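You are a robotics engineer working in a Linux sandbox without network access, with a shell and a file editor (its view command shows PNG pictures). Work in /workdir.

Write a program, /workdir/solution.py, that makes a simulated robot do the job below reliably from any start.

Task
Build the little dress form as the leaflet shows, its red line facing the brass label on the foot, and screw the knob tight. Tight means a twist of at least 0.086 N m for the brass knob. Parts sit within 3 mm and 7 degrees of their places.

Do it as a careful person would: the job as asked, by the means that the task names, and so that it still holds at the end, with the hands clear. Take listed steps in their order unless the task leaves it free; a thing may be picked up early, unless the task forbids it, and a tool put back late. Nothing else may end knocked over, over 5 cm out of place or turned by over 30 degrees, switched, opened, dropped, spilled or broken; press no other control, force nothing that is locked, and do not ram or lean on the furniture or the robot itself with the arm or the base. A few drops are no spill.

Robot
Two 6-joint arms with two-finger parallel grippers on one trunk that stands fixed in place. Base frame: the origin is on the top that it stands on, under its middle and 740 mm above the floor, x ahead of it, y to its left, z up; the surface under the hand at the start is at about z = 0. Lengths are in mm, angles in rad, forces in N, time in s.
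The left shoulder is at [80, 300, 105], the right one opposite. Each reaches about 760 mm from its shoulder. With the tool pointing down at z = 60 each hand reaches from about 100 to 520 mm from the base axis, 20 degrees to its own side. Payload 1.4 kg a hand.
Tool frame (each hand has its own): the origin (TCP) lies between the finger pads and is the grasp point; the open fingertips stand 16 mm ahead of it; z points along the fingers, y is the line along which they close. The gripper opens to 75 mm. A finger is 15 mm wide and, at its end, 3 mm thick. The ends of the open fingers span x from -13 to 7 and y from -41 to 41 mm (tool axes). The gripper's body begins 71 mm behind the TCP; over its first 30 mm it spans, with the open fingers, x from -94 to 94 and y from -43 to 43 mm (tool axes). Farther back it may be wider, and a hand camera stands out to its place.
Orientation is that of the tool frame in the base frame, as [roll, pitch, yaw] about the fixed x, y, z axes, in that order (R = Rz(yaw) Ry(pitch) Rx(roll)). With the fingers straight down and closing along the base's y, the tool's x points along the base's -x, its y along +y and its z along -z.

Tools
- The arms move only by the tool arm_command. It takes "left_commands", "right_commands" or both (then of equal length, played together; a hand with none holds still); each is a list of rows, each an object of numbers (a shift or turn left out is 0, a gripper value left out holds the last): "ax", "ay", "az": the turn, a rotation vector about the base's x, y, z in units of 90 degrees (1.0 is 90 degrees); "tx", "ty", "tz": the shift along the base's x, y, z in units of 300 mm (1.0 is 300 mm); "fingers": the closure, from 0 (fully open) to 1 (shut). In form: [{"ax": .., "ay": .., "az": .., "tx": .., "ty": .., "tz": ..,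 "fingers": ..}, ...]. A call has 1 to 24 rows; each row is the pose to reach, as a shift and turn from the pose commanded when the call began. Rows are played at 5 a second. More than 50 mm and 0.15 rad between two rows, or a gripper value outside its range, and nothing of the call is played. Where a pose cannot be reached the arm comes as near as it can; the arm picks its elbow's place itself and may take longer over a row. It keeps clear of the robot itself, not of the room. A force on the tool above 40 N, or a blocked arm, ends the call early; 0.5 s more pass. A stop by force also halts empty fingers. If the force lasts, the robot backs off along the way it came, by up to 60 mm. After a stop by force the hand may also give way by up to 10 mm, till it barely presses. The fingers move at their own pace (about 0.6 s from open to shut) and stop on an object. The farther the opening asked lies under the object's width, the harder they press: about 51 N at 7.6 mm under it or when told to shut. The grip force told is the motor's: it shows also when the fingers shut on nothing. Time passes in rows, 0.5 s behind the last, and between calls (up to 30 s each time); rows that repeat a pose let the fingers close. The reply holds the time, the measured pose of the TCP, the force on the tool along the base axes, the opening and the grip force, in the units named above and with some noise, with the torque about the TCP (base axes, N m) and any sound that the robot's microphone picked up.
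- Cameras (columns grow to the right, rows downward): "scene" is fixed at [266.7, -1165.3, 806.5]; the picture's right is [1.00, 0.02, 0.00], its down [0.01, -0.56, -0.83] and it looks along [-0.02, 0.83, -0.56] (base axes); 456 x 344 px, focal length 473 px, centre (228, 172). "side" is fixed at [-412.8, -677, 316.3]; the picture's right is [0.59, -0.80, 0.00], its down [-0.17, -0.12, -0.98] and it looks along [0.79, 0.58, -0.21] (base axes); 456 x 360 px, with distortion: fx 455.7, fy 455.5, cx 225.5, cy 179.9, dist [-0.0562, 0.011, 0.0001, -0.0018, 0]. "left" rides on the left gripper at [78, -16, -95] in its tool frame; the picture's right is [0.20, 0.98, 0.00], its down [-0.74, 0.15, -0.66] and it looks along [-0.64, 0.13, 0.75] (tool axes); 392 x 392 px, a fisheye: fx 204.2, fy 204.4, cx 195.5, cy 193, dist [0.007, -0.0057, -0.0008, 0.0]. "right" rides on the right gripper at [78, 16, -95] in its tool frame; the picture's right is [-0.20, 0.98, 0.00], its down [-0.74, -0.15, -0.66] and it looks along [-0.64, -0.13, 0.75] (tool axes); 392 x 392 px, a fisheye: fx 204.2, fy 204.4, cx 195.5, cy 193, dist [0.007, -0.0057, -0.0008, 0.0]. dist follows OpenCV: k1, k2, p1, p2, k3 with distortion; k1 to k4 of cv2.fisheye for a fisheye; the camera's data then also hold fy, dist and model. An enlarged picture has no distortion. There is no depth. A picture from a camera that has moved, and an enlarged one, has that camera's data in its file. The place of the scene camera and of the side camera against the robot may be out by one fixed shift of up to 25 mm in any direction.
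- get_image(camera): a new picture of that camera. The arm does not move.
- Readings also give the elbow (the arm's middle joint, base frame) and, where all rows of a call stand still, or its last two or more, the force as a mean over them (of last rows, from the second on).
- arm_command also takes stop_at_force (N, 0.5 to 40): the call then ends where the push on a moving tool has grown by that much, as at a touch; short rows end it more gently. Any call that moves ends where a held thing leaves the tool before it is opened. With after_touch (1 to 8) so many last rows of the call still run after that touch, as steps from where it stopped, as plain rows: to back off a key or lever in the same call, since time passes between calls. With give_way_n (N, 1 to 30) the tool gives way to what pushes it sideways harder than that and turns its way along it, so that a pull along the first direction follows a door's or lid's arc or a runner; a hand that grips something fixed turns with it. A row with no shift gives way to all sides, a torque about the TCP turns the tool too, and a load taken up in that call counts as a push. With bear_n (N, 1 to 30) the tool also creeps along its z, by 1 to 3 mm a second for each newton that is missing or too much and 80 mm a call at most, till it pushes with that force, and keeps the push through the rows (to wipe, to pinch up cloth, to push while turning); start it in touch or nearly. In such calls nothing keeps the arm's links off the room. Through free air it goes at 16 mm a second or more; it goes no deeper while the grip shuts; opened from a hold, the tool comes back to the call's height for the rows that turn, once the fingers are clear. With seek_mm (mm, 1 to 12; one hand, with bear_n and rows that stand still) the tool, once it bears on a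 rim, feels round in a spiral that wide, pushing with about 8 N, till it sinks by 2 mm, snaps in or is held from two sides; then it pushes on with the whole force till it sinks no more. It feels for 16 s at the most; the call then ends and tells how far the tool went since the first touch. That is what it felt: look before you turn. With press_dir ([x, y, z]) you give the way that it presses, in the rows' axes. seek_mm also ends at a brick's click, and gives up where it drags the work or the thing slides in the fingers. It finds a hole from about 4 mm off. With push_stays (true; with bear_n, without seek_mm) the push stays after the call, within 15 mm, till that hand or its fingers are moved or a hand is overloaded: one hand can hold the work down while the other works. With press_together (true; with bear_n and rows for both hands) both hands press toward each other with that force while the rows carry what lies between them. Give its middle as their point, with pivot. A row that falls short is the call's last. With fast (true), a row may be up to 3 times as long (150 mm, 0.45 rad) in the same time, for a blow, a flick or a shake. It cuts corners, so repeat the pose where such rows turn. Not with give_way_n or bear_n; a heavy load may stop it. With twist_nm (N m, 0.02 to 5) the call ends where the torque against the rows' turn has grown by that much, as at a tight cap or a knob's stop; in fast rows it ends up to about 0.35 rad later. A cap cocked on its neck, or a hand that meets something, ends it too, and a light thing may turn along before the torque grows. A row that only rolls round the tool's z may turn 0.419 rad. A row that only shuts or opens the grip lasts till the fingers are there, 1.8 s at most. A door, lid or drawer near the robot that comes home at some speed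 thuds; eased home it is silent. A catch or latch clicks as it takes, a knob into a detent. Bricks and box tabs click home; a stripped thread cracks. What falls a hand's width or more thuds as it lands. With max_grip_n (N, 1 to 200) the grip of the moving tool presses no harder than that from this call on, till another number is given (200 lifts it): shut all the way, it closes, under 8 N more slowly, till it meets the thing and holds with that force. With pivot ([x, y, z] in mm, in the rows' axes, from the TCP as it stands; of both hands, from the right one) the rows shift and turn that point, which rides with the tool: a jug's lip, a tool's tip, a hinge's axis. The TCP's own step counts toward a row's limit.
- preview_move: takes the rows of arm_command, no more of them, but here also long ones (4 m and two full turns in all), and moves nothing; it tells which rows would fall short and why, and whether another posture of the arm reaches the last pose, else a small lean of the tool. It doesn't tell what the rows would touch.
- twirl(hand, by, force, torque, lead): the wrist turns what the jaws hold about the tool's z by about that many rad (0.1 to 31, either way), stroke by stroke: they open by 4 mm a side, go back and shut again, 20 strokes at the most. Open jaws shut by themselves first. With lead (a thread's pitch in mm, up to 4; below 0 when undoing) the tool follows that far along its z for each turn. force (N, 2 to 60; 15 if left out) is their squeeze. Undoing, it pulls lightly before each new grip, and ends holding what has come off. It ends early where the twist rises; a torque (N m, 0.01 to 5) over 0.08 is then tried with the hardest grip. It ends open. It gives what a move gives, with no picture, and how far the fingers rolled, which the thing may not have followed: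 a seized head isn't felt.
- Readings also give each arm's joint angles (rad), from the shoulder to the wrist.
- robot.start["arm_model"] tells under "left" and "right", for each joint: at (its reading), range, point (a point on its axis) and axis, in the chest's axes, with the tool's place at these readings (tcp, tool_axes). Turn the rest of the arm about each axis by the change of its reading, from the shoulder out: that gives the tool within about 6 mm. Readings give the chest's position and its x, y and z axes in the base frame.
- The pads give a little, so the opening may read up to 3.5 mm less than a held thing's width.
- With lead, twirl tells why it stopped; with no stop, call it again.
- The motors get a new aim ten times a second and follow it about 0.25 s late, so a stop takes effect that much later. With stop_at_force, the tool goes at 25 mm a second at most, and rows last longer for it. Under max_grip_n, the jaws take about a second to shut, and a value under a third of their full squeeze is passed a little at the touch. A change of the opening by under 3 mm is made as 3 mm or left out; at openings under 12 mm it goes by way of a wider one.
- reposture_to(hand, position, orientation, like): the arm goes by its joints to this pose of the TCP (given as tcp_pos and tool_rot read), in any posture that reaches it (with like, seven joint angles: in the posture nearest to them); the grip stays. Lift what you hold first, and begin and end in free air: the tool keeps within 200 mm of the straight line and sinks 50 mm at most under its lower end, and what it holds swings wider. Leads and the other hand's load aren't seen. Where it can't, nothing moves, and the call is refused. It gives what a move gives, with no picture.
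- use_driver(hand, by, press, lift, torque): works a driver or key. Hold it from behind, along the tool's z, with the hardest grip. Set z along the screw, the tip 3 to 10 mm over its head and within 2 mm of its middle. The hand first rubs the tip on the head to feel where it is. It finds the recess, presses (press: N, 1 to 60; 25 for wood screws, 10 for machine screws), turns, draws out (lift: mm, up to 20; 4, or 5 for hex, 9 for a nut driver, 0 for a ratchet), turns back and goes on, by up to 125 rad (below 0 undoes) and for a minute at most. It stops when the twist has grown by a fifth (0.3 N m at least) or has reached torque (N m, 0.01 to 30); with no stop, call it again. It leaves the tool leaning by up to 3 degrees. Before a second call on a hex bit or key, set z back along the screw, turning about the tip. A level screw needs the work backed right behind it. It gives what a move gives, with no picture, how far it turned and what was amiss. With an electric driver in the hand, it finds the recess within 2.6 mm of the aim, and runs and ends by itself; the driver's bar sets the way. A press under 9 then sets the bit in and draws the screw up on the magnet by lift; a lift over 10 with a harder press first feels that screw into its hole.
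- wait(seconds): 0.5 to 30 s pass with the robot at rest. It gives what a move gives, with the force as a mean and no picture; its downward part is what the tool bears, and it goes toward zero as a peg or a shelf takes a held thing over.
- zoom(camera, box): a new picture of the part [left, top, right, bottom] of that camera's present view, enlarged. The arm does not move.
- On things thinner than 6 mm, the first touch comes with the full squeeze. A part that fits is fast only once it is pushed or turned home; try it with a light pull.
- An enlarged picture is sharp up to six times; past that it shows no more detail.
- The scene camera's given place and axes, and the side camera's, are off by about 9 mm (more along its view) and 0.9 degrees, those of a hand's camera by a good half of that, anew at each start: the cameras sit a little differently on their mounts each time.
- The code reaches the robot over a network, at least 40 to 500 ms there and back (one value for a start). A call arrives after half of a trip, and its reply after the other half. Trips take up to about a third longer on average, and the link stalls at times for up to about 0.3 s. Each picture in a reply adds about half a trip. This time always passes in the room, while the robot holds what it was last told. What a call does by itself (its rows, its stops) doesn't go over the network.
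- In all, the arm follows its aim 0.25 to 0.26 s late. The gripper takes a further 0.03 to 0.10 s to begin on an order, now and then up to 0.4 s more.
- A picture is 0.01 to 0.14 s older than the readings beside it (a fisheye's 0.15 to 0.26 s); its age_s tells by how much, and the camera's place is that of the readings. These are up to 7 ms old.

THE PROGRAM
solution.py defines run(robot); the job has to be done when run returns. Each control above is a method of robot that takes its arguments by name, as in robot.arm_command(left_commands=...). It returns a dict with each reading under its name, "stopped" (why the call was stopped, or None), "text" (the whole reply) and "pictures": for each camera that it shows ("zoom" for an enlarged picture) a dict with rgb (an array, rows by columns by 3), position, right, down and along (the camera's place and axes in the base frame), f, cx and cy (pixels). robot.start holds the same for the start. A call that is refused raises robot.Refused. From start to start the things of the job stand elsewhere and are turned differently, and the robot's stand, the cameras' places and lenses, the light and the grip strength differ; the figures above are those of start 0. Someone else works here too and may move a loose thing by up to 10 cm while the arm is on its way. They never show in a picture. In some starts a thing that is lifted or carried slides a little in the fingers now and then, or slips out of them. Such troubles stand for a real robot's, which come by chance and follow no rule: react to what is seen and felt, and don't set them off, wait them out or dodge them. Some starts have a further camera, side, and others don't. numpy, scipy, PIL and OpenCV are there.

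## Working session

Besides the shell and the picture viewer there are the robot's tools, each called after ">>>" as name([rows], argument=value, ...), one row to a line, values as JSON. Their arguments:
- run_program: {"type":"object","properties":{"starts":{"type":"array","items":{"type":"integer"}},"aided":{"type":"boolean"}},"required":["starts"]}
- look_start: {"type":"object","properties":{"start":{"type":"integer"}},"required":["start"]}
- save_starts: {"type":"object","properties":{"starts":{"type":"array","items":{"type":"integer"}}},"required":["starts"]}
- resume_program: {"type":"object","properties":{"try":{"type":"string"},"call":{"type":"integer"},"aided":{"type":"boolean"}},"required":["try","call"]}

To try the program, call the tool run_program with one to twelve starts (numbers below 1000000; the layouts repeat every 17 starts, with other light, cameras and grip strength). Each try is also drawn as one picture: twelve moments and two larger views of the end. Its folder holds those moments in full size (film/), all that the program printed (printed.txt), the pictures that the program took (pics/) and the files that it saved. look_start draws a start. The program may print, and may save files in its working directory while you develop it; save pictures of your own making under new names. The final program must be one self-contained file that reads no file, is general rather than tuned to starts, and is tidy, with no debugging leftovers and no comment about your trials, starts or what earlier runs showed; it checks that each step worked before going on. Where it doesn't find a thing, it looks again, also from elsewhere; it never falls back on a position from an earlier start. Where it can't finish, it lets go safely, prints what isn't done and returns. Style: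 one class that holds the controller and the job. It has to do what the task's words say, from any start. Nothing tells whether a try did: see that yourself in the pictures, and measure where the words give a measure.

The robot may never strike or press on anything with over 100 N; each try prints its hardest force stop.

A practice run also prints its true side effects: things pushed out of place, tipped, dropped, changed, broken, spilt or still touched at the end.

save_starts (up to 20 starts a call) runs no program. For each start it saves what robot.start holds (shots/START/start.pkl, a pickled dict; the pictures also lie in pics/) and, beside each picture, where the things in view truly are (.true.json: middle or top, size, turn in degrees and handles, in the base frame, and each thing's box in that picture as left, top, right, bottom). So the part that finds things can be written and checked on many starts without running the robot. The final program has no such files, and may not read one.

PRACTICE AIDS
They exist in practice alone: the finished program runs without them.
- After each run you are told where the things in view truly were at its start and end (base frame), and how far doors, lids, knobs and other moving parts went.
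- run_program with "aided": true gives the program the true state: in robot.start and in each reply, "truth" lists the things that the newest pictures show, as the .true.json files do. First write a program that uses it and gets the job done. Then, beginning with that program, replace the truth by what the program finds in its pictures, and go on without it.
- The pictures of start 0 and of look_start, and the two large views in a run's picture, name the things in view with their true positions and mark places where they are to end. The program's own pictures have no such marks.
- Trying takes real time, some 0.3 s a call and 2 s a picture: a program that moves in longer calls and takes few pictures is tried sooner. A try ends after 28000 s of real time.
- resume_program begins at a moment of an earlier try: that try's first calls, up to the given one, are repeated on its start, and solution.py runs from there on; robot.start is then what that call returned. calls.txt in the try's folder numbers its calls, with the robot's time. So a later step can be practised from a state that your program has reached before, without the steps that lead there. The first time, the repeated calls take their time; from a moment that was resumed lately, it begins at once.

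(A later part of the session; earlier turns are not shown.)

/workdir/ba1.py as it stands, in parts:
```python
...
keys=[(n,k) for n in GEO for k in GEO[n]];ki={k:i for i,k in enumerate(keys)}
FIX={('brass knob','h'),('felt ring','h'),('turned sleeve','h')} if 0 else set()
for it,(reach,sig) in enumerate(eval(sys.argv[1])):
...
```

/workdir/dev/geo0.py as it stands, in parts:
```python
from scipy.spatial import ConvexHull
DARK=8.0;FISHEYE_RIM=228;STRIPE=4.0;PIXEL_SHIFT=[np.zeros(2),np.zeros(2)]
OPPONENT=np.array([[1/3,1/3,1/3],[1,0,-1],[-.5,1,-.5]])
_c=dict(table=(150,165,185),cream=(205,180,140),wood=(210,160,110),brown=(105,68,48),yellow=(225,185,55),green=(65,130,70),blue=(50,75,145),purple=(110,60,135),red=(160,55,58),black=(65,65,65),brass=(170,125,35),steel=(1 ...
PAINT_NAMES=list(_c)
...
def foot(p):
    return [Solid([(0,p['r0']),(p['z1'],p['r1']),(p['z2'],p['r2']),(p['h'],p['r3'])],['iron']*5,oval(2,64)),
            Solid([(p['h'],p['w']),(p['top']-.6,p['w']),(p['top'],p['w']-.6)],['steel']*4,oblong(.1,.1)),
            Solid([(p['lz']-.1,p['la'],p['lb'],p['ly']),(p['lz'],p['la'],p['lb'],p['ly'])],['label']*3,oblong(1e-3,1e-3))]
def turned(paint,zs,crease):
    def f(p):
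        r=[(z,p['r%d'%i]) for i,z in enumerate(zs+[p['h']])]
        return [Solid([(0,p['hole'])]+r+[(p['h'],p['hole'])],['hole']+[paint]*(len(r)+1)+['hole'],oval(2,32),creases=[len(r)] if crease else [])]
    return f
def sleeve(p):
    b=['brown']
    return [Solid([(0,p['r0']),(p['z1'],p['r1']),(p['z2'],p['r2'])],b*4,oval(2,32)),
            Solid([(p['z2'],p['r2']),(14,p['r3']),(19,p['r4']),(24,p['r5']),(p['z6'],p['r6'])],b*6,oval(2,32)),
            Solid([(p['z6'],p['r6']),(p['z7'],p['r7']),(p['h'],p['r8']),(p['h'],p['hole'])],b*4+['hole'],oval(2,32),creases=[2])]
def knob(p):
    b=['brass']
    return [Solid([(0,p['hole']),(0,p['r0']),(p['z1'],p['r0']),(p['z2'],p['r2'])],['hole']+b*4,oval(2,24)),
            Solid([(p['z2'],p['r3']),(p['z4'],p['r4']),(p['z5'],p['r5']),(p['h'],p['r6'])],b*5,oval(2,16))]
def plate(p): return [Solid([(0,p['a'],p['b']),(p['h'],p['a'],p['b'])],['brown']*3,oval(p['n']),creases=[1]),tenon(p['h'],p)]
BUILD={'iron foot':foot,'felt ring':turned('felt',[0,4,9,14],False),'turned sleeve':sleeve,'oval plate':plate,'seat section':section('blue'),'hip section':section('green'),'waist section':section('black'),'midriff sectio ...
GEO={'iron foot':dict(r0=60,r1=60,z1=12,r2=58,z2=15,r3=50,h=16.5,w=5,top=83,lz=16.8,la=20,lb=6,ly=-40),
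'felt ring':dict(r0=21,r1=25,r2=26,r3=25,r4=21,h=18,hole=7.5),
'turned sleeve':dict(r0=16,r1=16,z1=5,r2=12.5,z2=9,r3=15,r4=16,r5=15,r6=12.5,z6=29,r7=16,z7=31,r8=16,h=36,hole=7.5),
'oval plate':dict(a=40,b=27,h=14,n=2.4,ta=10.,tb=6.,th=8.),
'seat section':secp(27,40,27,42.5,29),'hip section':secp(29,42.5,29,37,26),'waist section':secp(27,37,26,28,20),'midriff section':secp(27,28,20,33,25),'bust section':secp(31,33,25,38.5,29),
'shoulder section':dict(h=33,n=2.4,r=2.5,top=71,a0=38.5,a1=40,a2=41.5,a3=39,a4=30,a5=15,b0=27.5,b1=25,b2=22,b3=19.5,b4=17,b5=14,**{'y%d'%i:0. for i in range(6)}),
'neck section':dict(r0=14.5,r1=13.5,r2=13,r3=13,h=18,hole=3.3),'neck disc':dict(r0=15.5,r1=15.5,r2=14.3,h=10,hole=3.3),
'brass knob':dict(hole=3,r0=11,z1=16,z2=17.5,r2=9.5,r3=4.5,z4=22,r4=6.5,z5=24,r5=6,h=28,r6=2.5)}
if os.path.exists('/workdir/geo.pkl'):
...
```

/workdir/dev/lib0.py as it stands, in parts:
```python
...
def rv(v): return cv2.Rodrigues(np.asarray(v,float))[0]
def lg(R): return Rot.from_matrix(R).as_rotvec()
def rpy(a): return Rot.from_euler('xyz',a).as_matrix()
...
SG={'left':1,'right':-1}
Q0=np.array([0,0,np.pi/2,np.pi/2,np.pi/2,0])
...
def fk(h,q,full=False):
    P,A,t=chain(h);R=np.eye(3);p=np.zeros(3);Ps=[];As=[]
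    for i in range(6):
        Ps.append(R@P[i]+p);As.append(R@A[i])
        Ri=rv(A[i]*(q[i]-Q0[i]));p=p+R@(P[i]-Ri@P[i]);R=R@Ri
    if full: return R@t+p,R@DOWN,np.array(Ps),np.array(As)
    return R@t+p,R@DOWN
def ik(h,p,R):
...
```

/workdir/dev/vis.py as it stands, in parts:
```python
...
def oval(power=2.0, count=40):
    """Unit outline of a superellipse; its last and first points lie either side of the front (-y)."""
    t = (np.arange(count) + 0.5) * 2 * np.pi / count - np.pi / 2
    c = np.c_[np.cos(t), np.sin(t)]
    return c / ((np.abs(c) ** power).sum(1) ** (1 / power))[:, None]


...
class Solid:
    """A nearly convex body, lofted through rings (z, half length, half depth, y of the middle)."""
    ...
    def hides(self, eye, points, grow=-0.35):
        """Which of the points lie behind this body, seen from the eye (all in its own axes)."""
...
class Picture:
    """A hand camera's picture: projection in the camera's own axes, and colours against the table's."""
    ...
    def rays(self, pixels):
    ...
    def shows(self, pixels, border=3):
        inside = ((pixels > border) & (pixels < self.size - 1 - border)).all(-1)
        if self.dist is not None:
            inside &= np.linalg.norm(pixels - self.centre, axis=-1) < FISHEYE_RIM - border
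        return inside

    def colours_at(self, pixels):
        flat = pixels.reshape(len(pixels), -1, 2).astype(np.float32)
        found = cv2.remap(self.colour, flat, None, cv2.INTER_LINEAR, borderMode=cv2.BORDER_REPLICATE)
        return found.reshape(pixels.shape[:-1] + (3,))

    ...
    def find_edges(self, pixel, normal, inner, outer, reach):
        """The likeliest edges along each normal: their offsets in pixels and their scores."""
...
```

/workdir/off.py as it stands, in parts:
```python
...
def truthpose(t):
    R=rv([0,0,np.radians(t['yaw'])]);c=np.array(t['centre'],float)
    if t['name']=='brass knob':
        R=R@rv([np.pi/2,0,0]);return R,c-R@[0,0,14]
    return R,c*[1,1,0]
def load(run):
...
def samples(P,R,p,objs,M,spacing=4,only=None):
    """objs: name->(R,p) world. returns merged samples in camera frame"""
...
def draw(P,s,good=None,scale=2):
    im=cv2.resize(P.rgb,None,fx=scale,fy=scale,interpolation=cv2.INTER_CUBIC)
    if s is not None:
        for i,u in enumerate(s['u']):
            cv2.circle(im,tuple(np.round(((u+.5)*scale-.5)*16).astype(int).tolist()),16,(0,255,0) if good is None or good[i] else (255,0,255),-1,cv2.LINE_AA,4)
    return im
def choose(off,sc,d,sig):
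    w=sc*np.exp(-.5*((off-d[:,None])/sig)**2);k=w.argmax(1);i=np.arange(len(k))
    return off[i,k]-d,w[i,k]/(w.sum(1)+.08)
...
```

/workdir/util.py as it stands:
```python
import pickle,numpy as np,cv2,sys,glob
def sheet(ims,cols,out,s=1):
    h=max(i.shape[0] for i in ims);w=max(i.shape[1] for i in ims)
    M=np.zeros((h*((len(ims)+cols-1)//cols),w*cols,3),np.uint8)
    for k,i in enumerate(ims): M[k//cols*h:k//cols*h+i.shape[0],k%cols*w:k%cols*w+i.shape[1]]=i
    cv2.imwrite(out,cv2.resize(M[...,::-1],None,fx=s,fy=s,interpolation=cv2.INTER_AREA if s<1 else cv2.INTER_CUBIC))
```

```bash
cd /workdir && sed -i 's/PIXEL_SHIFT=\[np.zeros(2),np.zeros(2)\]/PIXEL_SHIFT=[np.zeros(2)-.5,np.zeros(2)-.5]/' dev/geo0.py && cat > pcol.py <<'E'
exec(open('off.py').read())
D=pickle.load(open('D.pkl','rb'));M={n:BUILD[n](GEO[n]) for n in GEO}
C=[[] for _ in PAINT_NAMES];rng=np.random.default_rng(0)
for d in D:
    for v in d['V']:
        if len(v['q'])<2 or min(v['q'])<.7: continue
        objs={n:o for n,o in d['O'].items() if n not in v['moved']};R,p=v['R'],v['p']
        P=Picture(v['pics'][1],d['tab'][v['h']]);s=samples(P,R,p,objs,M,4)
        off,sc=P.find_edges(s['u'],s['n'],s['inner'],s['outer'],3)
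        m=s['name']==v['tag']
        for k in (3,):
            ci=P.colours_at((s['u']-k*s['n'])[:,None])[:,0];co=P.colours_at((s['u']+k*s['n'])[:,None])[:,0]
            for j in range(len(C)):
                C[j].append(ci[m&(s['inner']==j)]);C[j].append(co[m&(s['outer']==j)])
        g=rng.uniform(5,380,(100,2));g=g[P.shows(g)];r=P.rays(g)@R.T;X=p+r*(-p[2]/np.minimum(r[:,2],-1e-3))[:,None]
        ok=(X[:,0]>100)&(X[:,0]<470)&(abs(X[:,1])<500)
        for n,(Ro,po) in objs.items():
            for S in M[n]: ok&=~S.hides((p-po)@Ro,(X-po)@Ro,2)
        if ok.any(): C[0].append(P.colours_at(g[ok][:,None])[:,0])
mean=[];wh=[];im=np.full((800,1600,3),255,np.uint8)
for j,n in enumerate(PAINT_NAMES):
    c=np.vstack(C[j]).astype(float);k=np.ones(len(c),bool);mu=np.median(c,0);S=np.diag((1.5*np.median(abs(c-mu),0))**2)
    for _ in range(10):
        m2=(((c-mu)@np.linalg.inv(S))*(c-mu)).sum(1);k=m2<12;mu=c[k].mean(0);S=np.cov(c[k].T)+np.diag([.1,.03,.015])**2
    sd=np.sqrt(np.diag(S));print('%-8s'%n,len(c),'%.2f'%k.mean(),mu,sd,(S/sd/sd[:,None])[[0,0,1],[1,2,2]])
    mean.append(mu);wh.append(np.linalg.inv(np.linalg.cholesky(S+np.diag([.1,.04,.02])**2)))
    col=tuple(int(x) for x in _c[n])
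    for x in c[rng.permutation(len(c))[:700]]:
        cv2.circle(im,(int(350+x[1]*230),int(400-x[2]*400)),1,col,-1);cv2.circle(im,(int(1150+x[1]*230),int(200-x[0]*250)),1,col,-1)
cv2.imwrite('v/b.png',im[...,::-1])
pickle.dump((np.array(mean),np.array(wh)),open('paint.pkl','wb'))
E
python3 pcol.py
cat > show.py <<'E'
exec(open('off.py').read())
D=pickle.load(open('D.pkl','rb'));M={n:BUILD[n](GEO[n]) for n in GEO};ims=[]
for name in sys.argv[2:]:
    L=[(d,v) for d in D for v in d['V'] if name in v['tag'] and len(v['q'])==2]
    L.sort(key=lambda x:x[1]['R'][2,2]);n=int(sys.argv[1])
    for k in np.linspace(len(L)*.3,len(L)-1,n).astype(int):
        d,v=L[k];objs={n:o for n,o in d['O'].items() if n not in v['moved']}
        P=Picture(v['pics'][1],d['tab'][v['h']]);s=samples(P,v['R'],v['p'],objs,M,5,only=[v['tag']])
        if s is None: continue
        r,w=choose(*P.find_edges(s['u'],s['n'],s['inner'],s['outer'],5),np.zeros(len(s['u'])),1.2)
        im=draw(P,s,w>.4,3);lo=np.maximum(s['u'].min(0)*3-30,0).astype(int);z=int((s['u'].max(0)*3-lo).max()+30)
        c=np.zeros((z,z,3),np.uint8);t=im[lo[1]:lo[1]+z,lo[0]:lo[0]+z];c[:t.shape[0],:t.shape[1]]=t
        ims.append(cv2.resize(c,(480,480),interpolation=cv2.INTER_AREA)[::-1,::-1])
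sheet(ims,4,'v/a.png')
E
python3 show.py 4 foot felt knob
```

```text
table    21059 0.99 [ 0.16  0.01 -0.  ] [0.17 0.03 0.02] [ 0.07 -0.02 -0.01]
cream    11084 0.93 [-0.02  0.45  0.05] [0.29 0.05 0.02] [0.18 0.13 0.28]
wood     2924 0.98 [-0.16  0.69  0.05] [0.32 0.08 0.03] [-0.04  0.25  0.53]
brown    7202 0.98 [-0.62  0.55 -0.04] [0.33 0.16 0.02] [0.23 0.19 0.3 ]
yellow   659 0.70 [-0.14  1.31  0.4 ] [0.25 0.09 0.05] [-0.15 -0.33  0.86]
green    1183 0.96 [-0.38  0.07  0.42] [0.24 0.08 0.12] [ 0.55 -0.68 -0.87]
blue     1309 0.98 [-0.39 -0.5  -0.11] [0.26 0.2  0.02] [0.66 0.03 0.15]
purple   1416 0.95 [-0.31 -0.04 -0.39] [0.26 0.08 0.11] [0.62 0.58 0.86]
red      1229 0.79 [-0.8   1.15 -0.42] [0.26 0.09 0.05] [ 0.35 -0.17 -0.55]
black    1258 0.94 [-0.81  0.21 -0.01] [0.43 0.05 0.02] [0.36 0.18 0.15]
brass    3178 0.97 [-0.57  1.1   0.26] [0.27 0.3  0.09] [-0.19 -0.34  0.88]
steel    2433 1.00 [-0.31  0.17 -0.  ] [0.52 0.1  0.02] [0.01 0.03 0.08]
label    1111 0.96 [-0.01  1.17  0.28] [0.14 0.1  0.04] [-0.26 -0.21  0.86]
hole     1157 0.84 [-1.32  0.81 -0.05] [0.59 0.15 0.12] [-0.76  0.16  0.06]
felt     1425 0.86 [-0.45  0.57 -0.23] [0.41 0.1  0.06] [-0.27  0.6  -0.81]
iron     3770 0.97 [-0.67  0.14 -0.01] [0.24 0.1  0.02] [ 0.38 -0.02 -0.02]
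```

View /workdir/v/a.png

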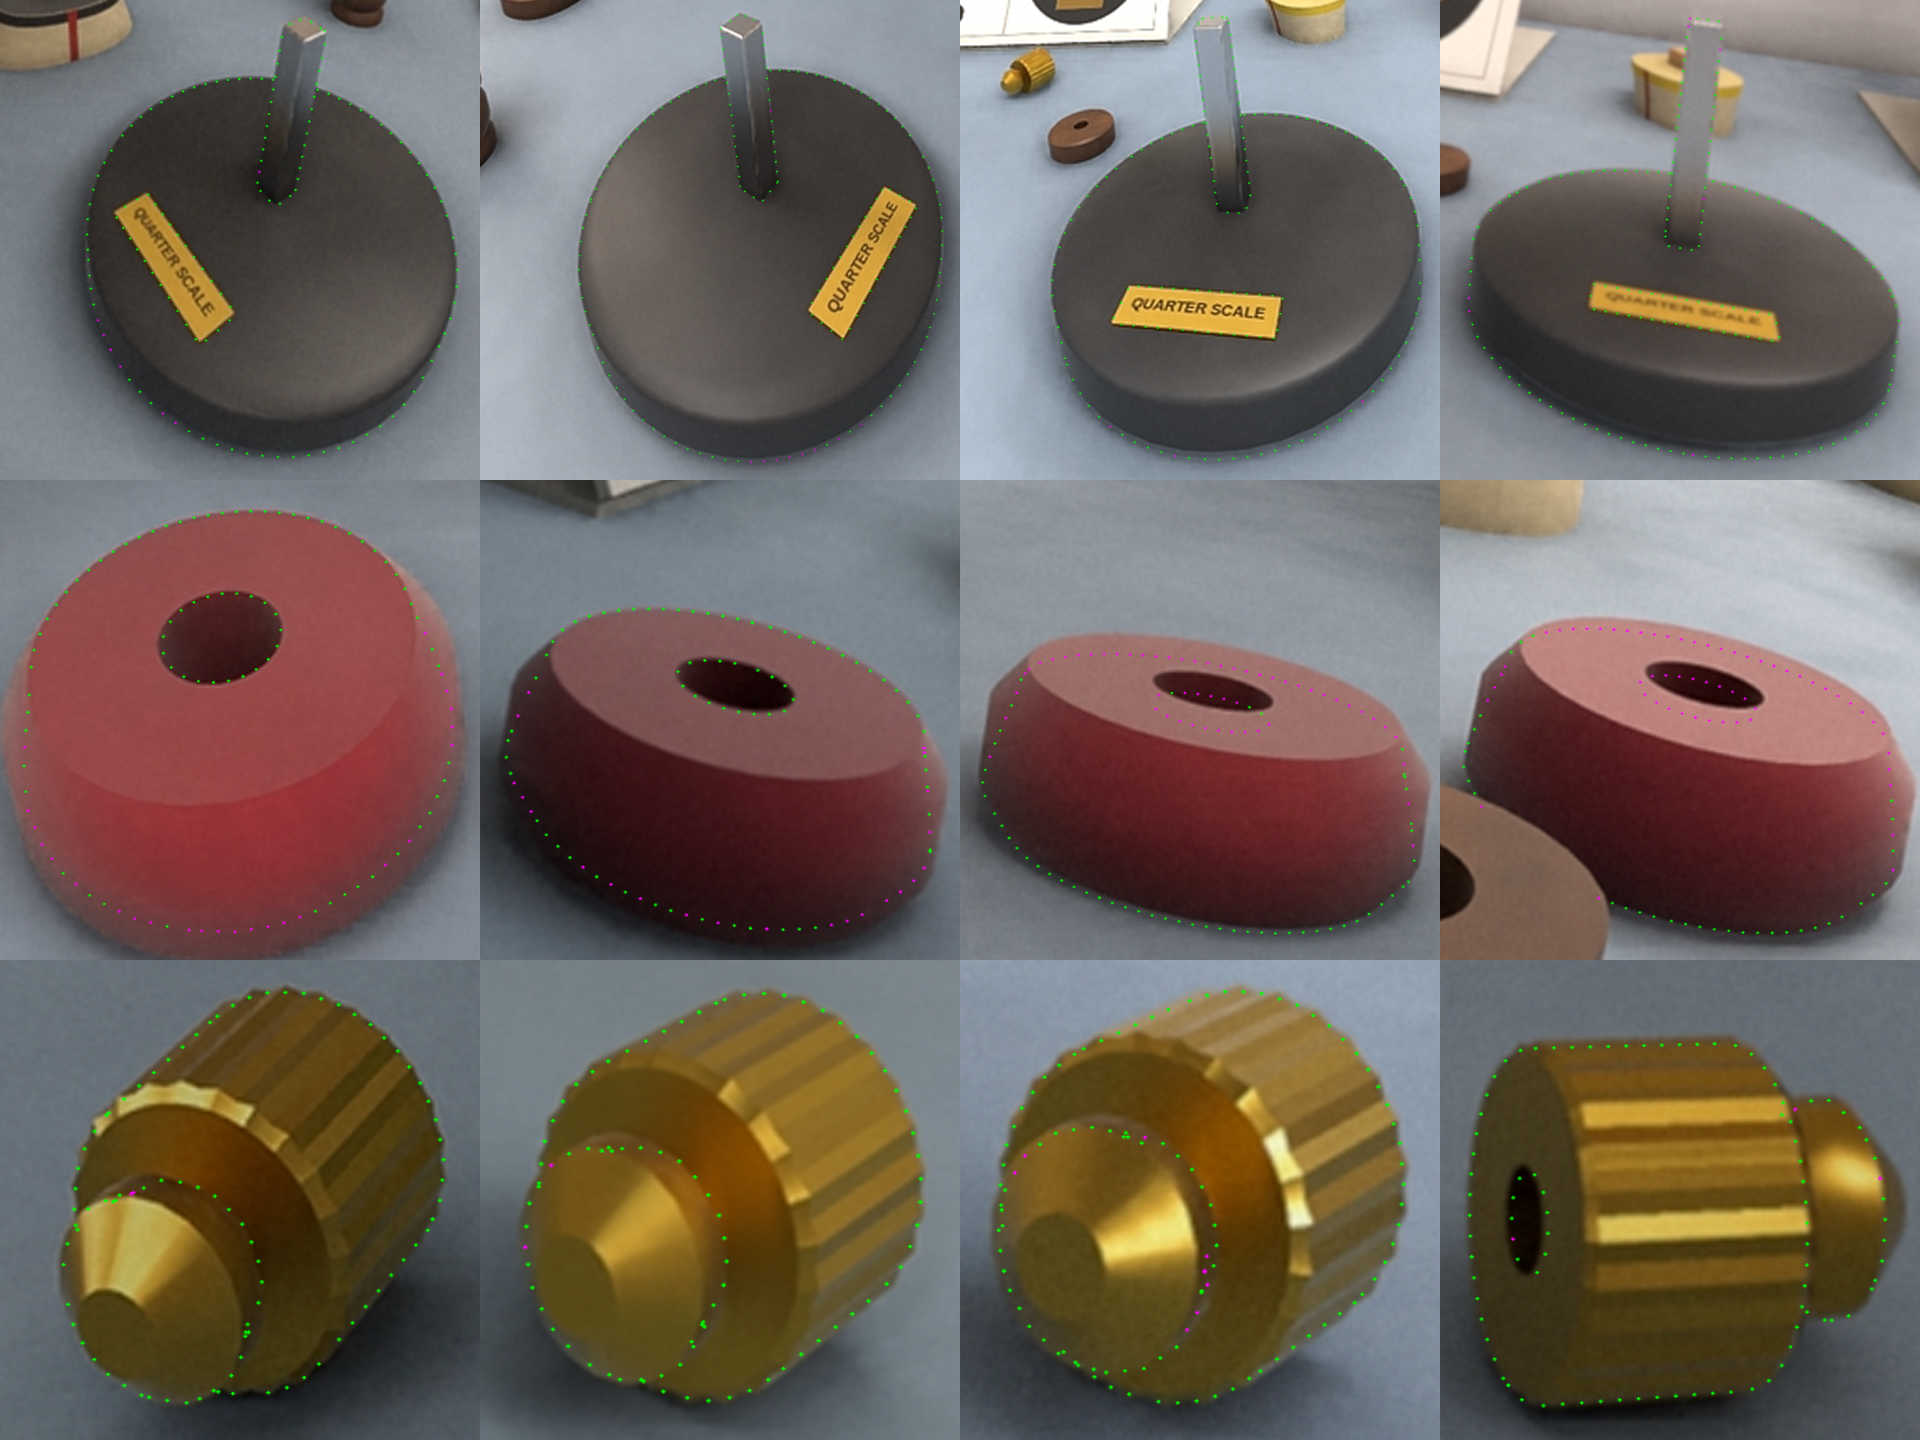

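```bash
cd /workdir && python3 - <<'E'
import pickle
s=open('dev/geo0.py').read()
s=s.replace("[Solid([(0,p['r0']),(p['z1'],p['r1']),(p['z2'],p['r2']),(p['h'],p['r3'])],['iron']*5","[Solid([(p['z0'],p['r0']),(p['z1'],p['r0']),(p['z2'],p['r2']),(p['h'],p['r3'])],['iron']*5")
s=s.replace("dict(r0=60,r1=60,z1=12","dict(r0=60,z0=2,z1=12")
s=s.replace("turned('felt',[0,4,9,14],False)","ring")
s=s.replace("def sleeve(p)","""def ring(p):
    return [Solid([(0,p['hole']),(0,p['r0']),(p['z1'],p['r1']),(p['z2'],p['r2']),(p['h'],p['r3']),(p['h'],p['hole'])],['hole']+['felt']*5+['hole'],oval(2,32),creases=[4])]
def sleeve(p)""")
s=s.replace("'felt ring':dict(r0=21,r1=25,r2=26,r3=25,r4=21,h=18,hole=7.5)","'felt ring':dict(r0=24,r1=28,r2=28,r3=23.5,z1=4,z2=13,h=18,hole=7.35)")
s=s.replace("(p['z1'],p['r0']),(p['z2'],p['r2'])],['hole']+b*4","(p['z1'],p['r0']),(p['z1']+1.3,p['r0']-1.3)],['hole']+b*4")
s=s.replace("Solid([(p['z2'],p['r3']),(p['z4'],p['r4']),(p['z5'],p['r5']),(p['h'],p['r6'])]","Solid([(p['z1']+1.3,p['r3']),(p['z4'],p['r4']),(p['z5'],p['r5']),(28,p['r6'])]")
s=s.replace("dict(hole=3,r0=11,z1=16,z2=17.5,r2=9.5,r3=4.5,z4=22,r4=6.5,z5=24,r5=6,h=28,r6=2.5)","dict(hole=3.1,r0=10.75,z1=15,r3=4.5,z4=21.5,r4=7,z5=23.5,r5=7,r6=2.6)")
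open('dev/geo0.py','w').write(s)
g=pickle.load(open('geo.pkl','rb'));g.pop('felt ring');g.pop('brass knob');g['iron foot'].update(r0=60,h=20,lz=20.5,z1=15,z2=17,r2=58.5,r3=52)
for n in g:
    if 'th' in g[n]: g[n].update(th=9,ta=11,tb=6,h=round(g[n]['h']))
pickle.dump(g,open('geo.pkl','wb'))
s=open('pcol.py').read()
s=s.replace("k=m2<12","k=m2<25").replace("for k in (3,):","for k in (3,6):").replace("ci[m&(s['inner']==j)]","ci[m&(s['inner']==j)&((k==3)|(s['outer']<0)&(j not in(6+2,11)))]").replace("co[m&(s['outer']==j)]","co[m&(s['outer']==j)&(k==3)]")
open('pcol.py','w').write(s)
E
cat > fixk.py <<'E'
exec(open('off.py').read())
D=pickle.load(open('D.pkl','rb'))
for d in D:
    t=d['T']['brass knob'];R=rv([0,0,np.radians(t['yaw']-90)])@rv([np.pi/2,0,0]);d['O']['brass knob']=(R,np.array(t['centre'])-R@[0,0,14])
    t=d['T']['felt ring'];d['O']['felt ring']=truthpose(t)
pickle.dump(D,open('D.pkl','wb'))
E
python3 fixk.py; python3 pcol.py >/dev/null; python3 ba1.py "[(10,4)]*3+[(6,2)]*3" | tail -14 | grep -v "section\|sleeve"; python3 pcol.py;  python3 show.py 4 foot felt knob
```

```text
5 [array([-0.14,  0.15]), array([-0.41, -0.18])] iron f 0.31/0.98 felt r 0.12/1.00 turned 0.09/0.99 oval p 0.14/0.99 seat s 0.11/0.93 hip se 0.16/0.94 waist  0.14/0.98 midrif 0.17/0.87 bust s 0.14/0.92 should 0.17/1.00 neck s 0.05/0.99 neck d 0.15/0.97 brass  0.20/0.91
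iron foot r0=59.71 z0=0.30 z1=15.46 r2=58.73 z2=16.39 r3=54.30 h=19.47 w=4.82 top=83.05 lz=20.64 la=22.38 lb=5.83 ly=-41.65
felt ring r0=23.99 r1=26.85 r2=26.97 r3=23.11 z1=3.82 z2=12.38 h=17.97 hole=7.26
oval plate a=39.94 b=26.96 h=12.91 n=2.39 ta=10.78 tb=5.86 th=9.18
neck disc r0=15.13 r1=15.50 r2=14.40 h=9.85 hole=3.25
brass knob hole=3.15 r0=10.81 z1=15.47 r3=2.89 z4=20.30 r4=7.09 z5=23.01 r5=7.19 r6=1.99
table    21657 0.99 [ 0.15  0.01 -0.  ] [0.18 0.03 0.02] [ 0.06 -0.02 -0.01]
cream    18258 0.94 [-0.02  0.45  0.05] [0.29 0.06 0.02] [0.18 0.14 0.36]
wood     5964 1.00 [-0.14  0.7   0.05] [0.32 0.07 0.03] [-0.06  0.23  0.5 ]
brown    12605 1.00 [-0.64  0.55 -0.04] [0.34 0.16 0.02] [0.22 0.25 0.29]
yellow   1084 1.00 [0.01 1.12 0.31] [0.25 0.29 0.13] [-0.53 -0.57  0.98]
green    1976 0.95 [-0.32  0.1   0.38] [0.25 0.08 0.13] [ 0.57 -0.71 -0.86]
blue     2097 0.97 [-0.34 -0.46 -0.11] [0.23 0.2  0.02] [0.63 0.06 0.21]
purple   2258 0.95 [-0.27 -0.02 -0.38] [0.25 0.08 0.11] [0.62 0.62 0.85]
red      1221 0.95 [-0.75  1.07 -0.38] [0.3  0.2  0.12] [-0.26  0.32 -0.86]
black    1856 0.97 [-0.69  0.22 -0.01] [0.43 0.07 0.02] [0.38 0.24 0.32]
brass    6175 1.00 [-0.55  1.09  0.26] [0.28 0.31 0.1 ] [-0.21 -0.31  0.88]
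steel    2487 1.00 [-0.32  0.17 -0.  ] [0.52 0.1  0.02] [0.   0.04 0.07]
label    2296 0.98 [-0.06  1.18  0.28] [0.18 0.12 0.04] [-0.32 -0.22  0.89]
hole     1259 0.99 [-1.43  0.84 -0.09] [0.54 0.2  0.17] [-0.43  0.15 -0.03]
felt     3944 1.00 [-0.43  0.59 -0.25] [0.41 0.19 0.12] [-0.16  0.34 -0.95]
iron     7740 0.97 [-0.66  0.14 -0.01] [0.25 0.1  0.02] [ 0.36 -0.01 -0.01]
```

View /workdir/v/b.png

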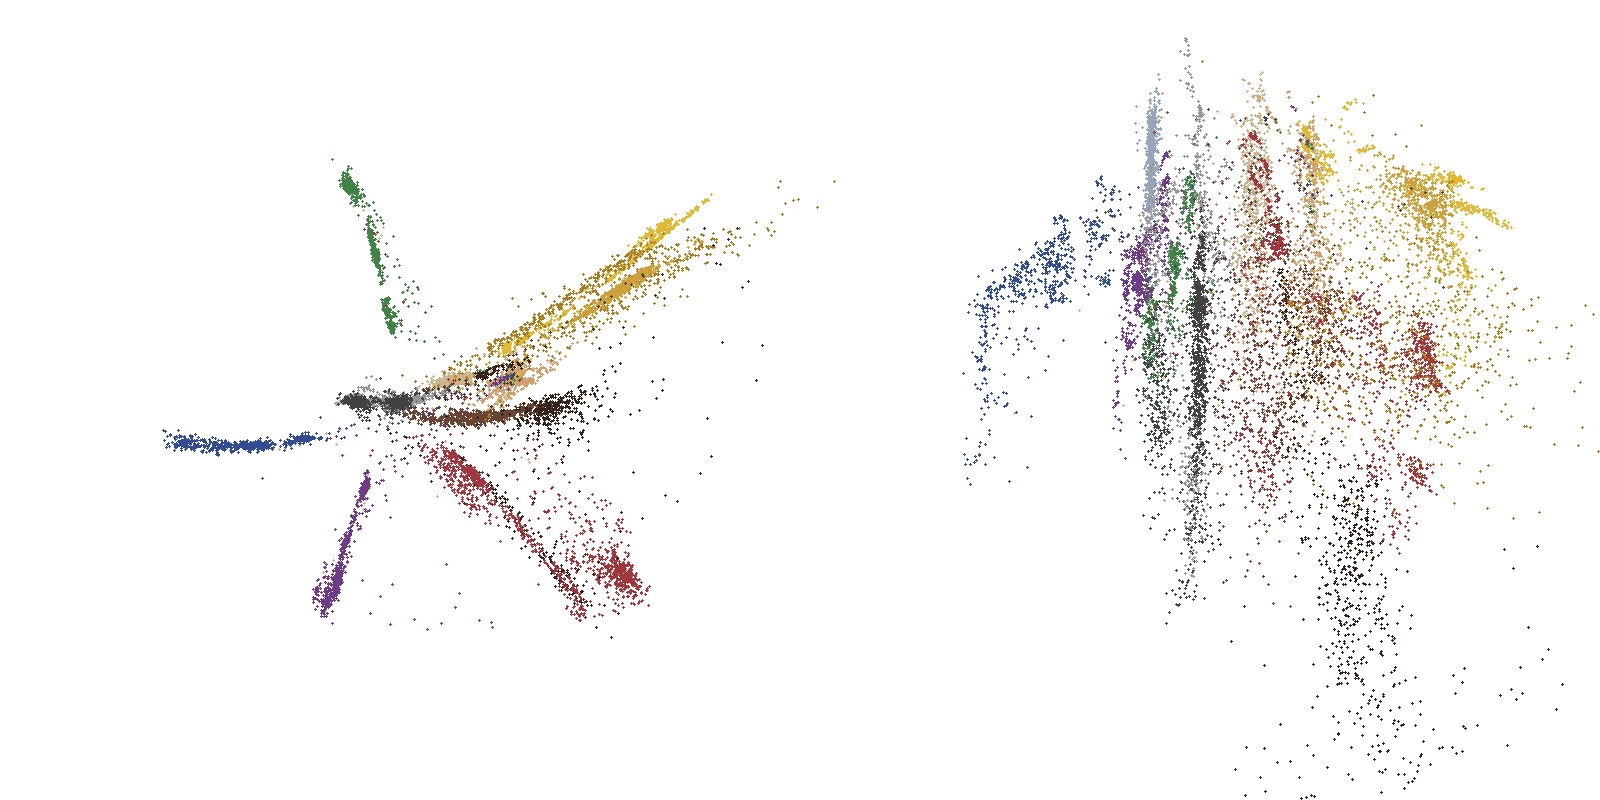

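```bash
cd /workdir && cat > kin.py <<'E'
exec(open('off.py').read())
from scipy.optimize import least_squares
D=pickle.load(open('D.pkl','rb'))
CAM={h:(np.array([78,-16*SG[h],-95.]),np.array([[.2028*SG[h],.9792,0],[-.7378,.1528*SG[h],-.6575],[-.6438,.1333*SG[h],.7535]]).T) for h in SG}
def grav(h,q):
    p,R,P,A=fk(h,q,True)
    W=p+R@[-44,0,-166.3]
    pts=[(1,1.2,(P[1]+P[2])/2),(2,.9,(P[2]+P[3])/2),(3,.45,(P[3]+W)/2),(4,.35,W),(5,.7,p+R@[-40,0,-100])]
    return np.array([sum(m*9.81*np.cross(x-P[j],[0,0,-1])@A[j]/1000 for k,m,x in pts if k>=j) for j in range(6)])
R_=[]
for d in D:
    for h in SG:
        rows=[]
        for v in d['V']:
            if v['h']!=h or len(v['q'])<2 or min(v['q'])<.7: continue
            st=v['state'];q=ik(h,st[h+'_tcp_pos'],rpy(st[h+'_tool_rot']));p,R,P,A=fk(h,q,True)
            e=np.r_[(v['p']-v['p0'])@v['R0'],lg(v['R0'].T@v['R'])]
            Jq=np.array([np.r_[np.cross(A[j],v['p0']-P[j])@v['R0'],A[j]@v['R0']] for j in range(6)]).T
            C=np.linalg.inv(v['H']+np.diag([1e-2]*3+[1e2]*3))
            rows.append(dict(q=q,e=e,Jq=Jq,C=C,tau=grav(h,q),lag=ik(h,*v['cmd'])-q if ik(h,*v['cmd']) is not None else 0*q,P=P,A=A,R0=v['R0'],p0=v['p0']))
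        R_.append((d['run'],h,rows))
pickle.dump(R_,open('kin.pkl','wb'))
def fit(rows,feat,sd):
    Js=[feat(r) for r in rows];w=np.ones(len(rows));N=np.diag([.25**2]*3+[.001**2]*3)
    Ws=[np.linalg.inv(np.linalg.cholesky(r['C']+N)) for r in rows]
    for _ in range(4):
        A=np.vstack([k*W@J for k,W,J in zip(w,Ws,Js)]+[np.diag(1/np.array(sd))]);b=np.concatenate([k*W@r['e'] for k,W,r in zip(w,Ws,rows)]+[np.zeros(len(sd))])
        x=np.linalg.lstsq(A,b,rcond=None)[0];res=np.array([r['e']-J@x for r,J in zip(rows,Js)])
        chi=np.array([np.linalg.norm(W@e) for W,e in zip(Ws,res)]);w=1/np.sqrt(1+(chi/(2*np.median(chi)))**2)
    return x,res,chi
if __name__=='__main__':
  models={'none':(lambda r:np.eye(6)[:,:1],[1e-6]),'off+cam':(lambda r:np.c_[r['Jq'],np.eye(6)],[.03]*6+[4]*3+[.01]*3),
  '+sag':(lambda r:np.c_[r['Jq'],np.eye(6),(r['Jq']*r['tau'])[:,1:]],[.03]*6+[4]*3+[.01]*3+[.01]*2+[.03]*3),
  '+sag+sign':(lambda r:np.c_[r['Jq'],np.eye(6),(r['Jq']*r['tau'])[:,1:],(r['Jq']*np.tanh(r['tau']/.05))[:,1:]],[.03]*6+[4]*3+[.01]*3+[.01]*2+[.03]*3+[.01]*5),
  '+sag+lag':(lambda r:np.c_[r['Jq'],np.eye(6),(r['Jq']*r['tau'])[:,1:],(r['Jq']*np.tanh(r['lag']/.004))],[.03]*6+[4]*3+[.01]*3+[.01]*2+[.03]*3+[.01]*6),
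  '+sag+gain':(lambda r:np.c_[r['Jq'],np.eye(6),(r['Jq']*r['tau'])[:,1:],(r['Jq']*(r['q']-Q0))],[.03]*6+[4]*3+[.01]*3+[.01]*2+[.03]*3+[.02]*6),
  }
  for name,(f,sd) in models.items():
    out=[fit(rows,f,sd) for _,_,rows in R_ if len(rows)>=15]
    res=np.vstack([o[1] for o in out]);print(name,'med chi %.2f'%np.median(np.concatenate([o[2] for o in out])),1.48*np.median(abs(res),0)*[1,1,1,1000,1000,1000])
    if name in sys.argv:
        for o in out: print('   ',np.round(o[0]*np.array([1 if s>1 else 1000 for s in sd]),1))
E
python3 kin.py +sag
```

```text
none med chi 41.52 [ 5.35  4.58  7.06 33.28 17.92 43.96]
off+cam med chi 9.55 [2.12 2.07 1.73 7.56 3.95 7.3 ]
+sag med chi 8.73 [1.93 1.86 1.69 7.01 3.71 7.06]
    [-20.6  42.8 -78.9  92.6   0.2 -35.2  -2.1  -8.   11.9  -1.3   0.  -23.   -1.8   3.7  16.2  16.7  -2.4]
    [ -4.3 -44.7  93.4 -50.6 -46.8  17.9  -0.6   3.6  -6.9  -6.2  -2.8 -19.2   2.5 -11.6   8.1 -10.2  -4.1]
    [-12.7  30.2 -75.3  51.2 -13.9 -22.7   1.7  -7.7  -5.4  -3.8   6.3   5.1  -1.5   8.1  -1.2  12.5   1.7]
    [ -6.7  22.9 -42.3  46.3   4.8 -48.    0.8  -1.6   3.2  -3.   10.9   4.   -1.2   5.   14.9  21.   -0.2]
    [-12.7   5.8 -44.   12.9 -20.8 -24.   -3.5  -1.6  -4.1   0.3   6.    4.4   0.3   7.2  -1.6  -5.   -1.7]
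    [ 15.8 -12.9  30.3 -30.3  16.5 -20.6   1.    1.    1.9   5.5  -8.8  -7.9   1.2  -2.6   3.1 -12.   -3.4]
    [ 29.5 -42.9  61.  -77.6  38.3   5.1  -4.9   4.9  -6.3 -26.8  17.9   3.5   2.7  -3.8   6.5  38.9  -1.4]
    [-33.6  56.2 -70.3  90.5  -2.7 -28.1  -0.1  -0.6   2.4  -9.9  22.8  12.1  -2.4   4.6   7.7  11.8  -3.8]
    [-11.4   3.2 -23.8   9.8 -18.8  29.2   0.3  -6.    0.4 -13.1   3.   -0.2  -0.    4.1  11.6  25.7  -2.5]
    [ -9.3 -15.    1.5   6.5 -25.2  16.    0.8   4.4   8.8   7.9  -2.    1.3   1.1   0.3   8.5  10.4  -1.5]
    [ 10.4 -30.   28.5 -39.1   4.1  31.5  -2.8   2.6  -5.2  -6.7   3.7   9.3   2.2   0.3  -0.9  11.2   2.6]
    [-18.6   6.8 -73.1  37.6 -27.4 -34.3   5.   -5.1  -0.4   1.   -0.2  -9.1   1.9   9.5   6.1  -6.1  -1.9]
    [  2.6 -13.2  19.  -20.7   1.  -21.2  -2.9  -3.4   1.6   3.6   0.4   4.8   1.7  -0.6   8.4  -4.6   1.1]
    [-30.7  69.  -14.6  89.2  -5.7  38.9   3.   -4.9  -3.5 -10.3   5.8   7.2  -4.6  -5.9  19.   30.5  -5.7]
    [  3.5 -36.9 -14.5 -14.1  10.6  -7.   -0.4   0.3  -9.2  -0.6   2.9   5.6   2.    6.3   0.7   7.7   0.5]
    [ 17.5  -7.9 -54.    8.2  41.8 -23.3  -1.   -4.9  -5.7  -2.7  -6.6  -6.7   1.3   8.   -0.9  10.    0.2]
+sag+sign med chi 8.48 [1.9  1.95 1.6  7.01 3.46 6.77]
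+sag+lag med chi 7.61 [1.85 1.81 1.61 6.99 3.44 6.94]
+sag+gain med chi 7.76 [1.65 1.87 1.51 7.04 5.51 6.92]
```

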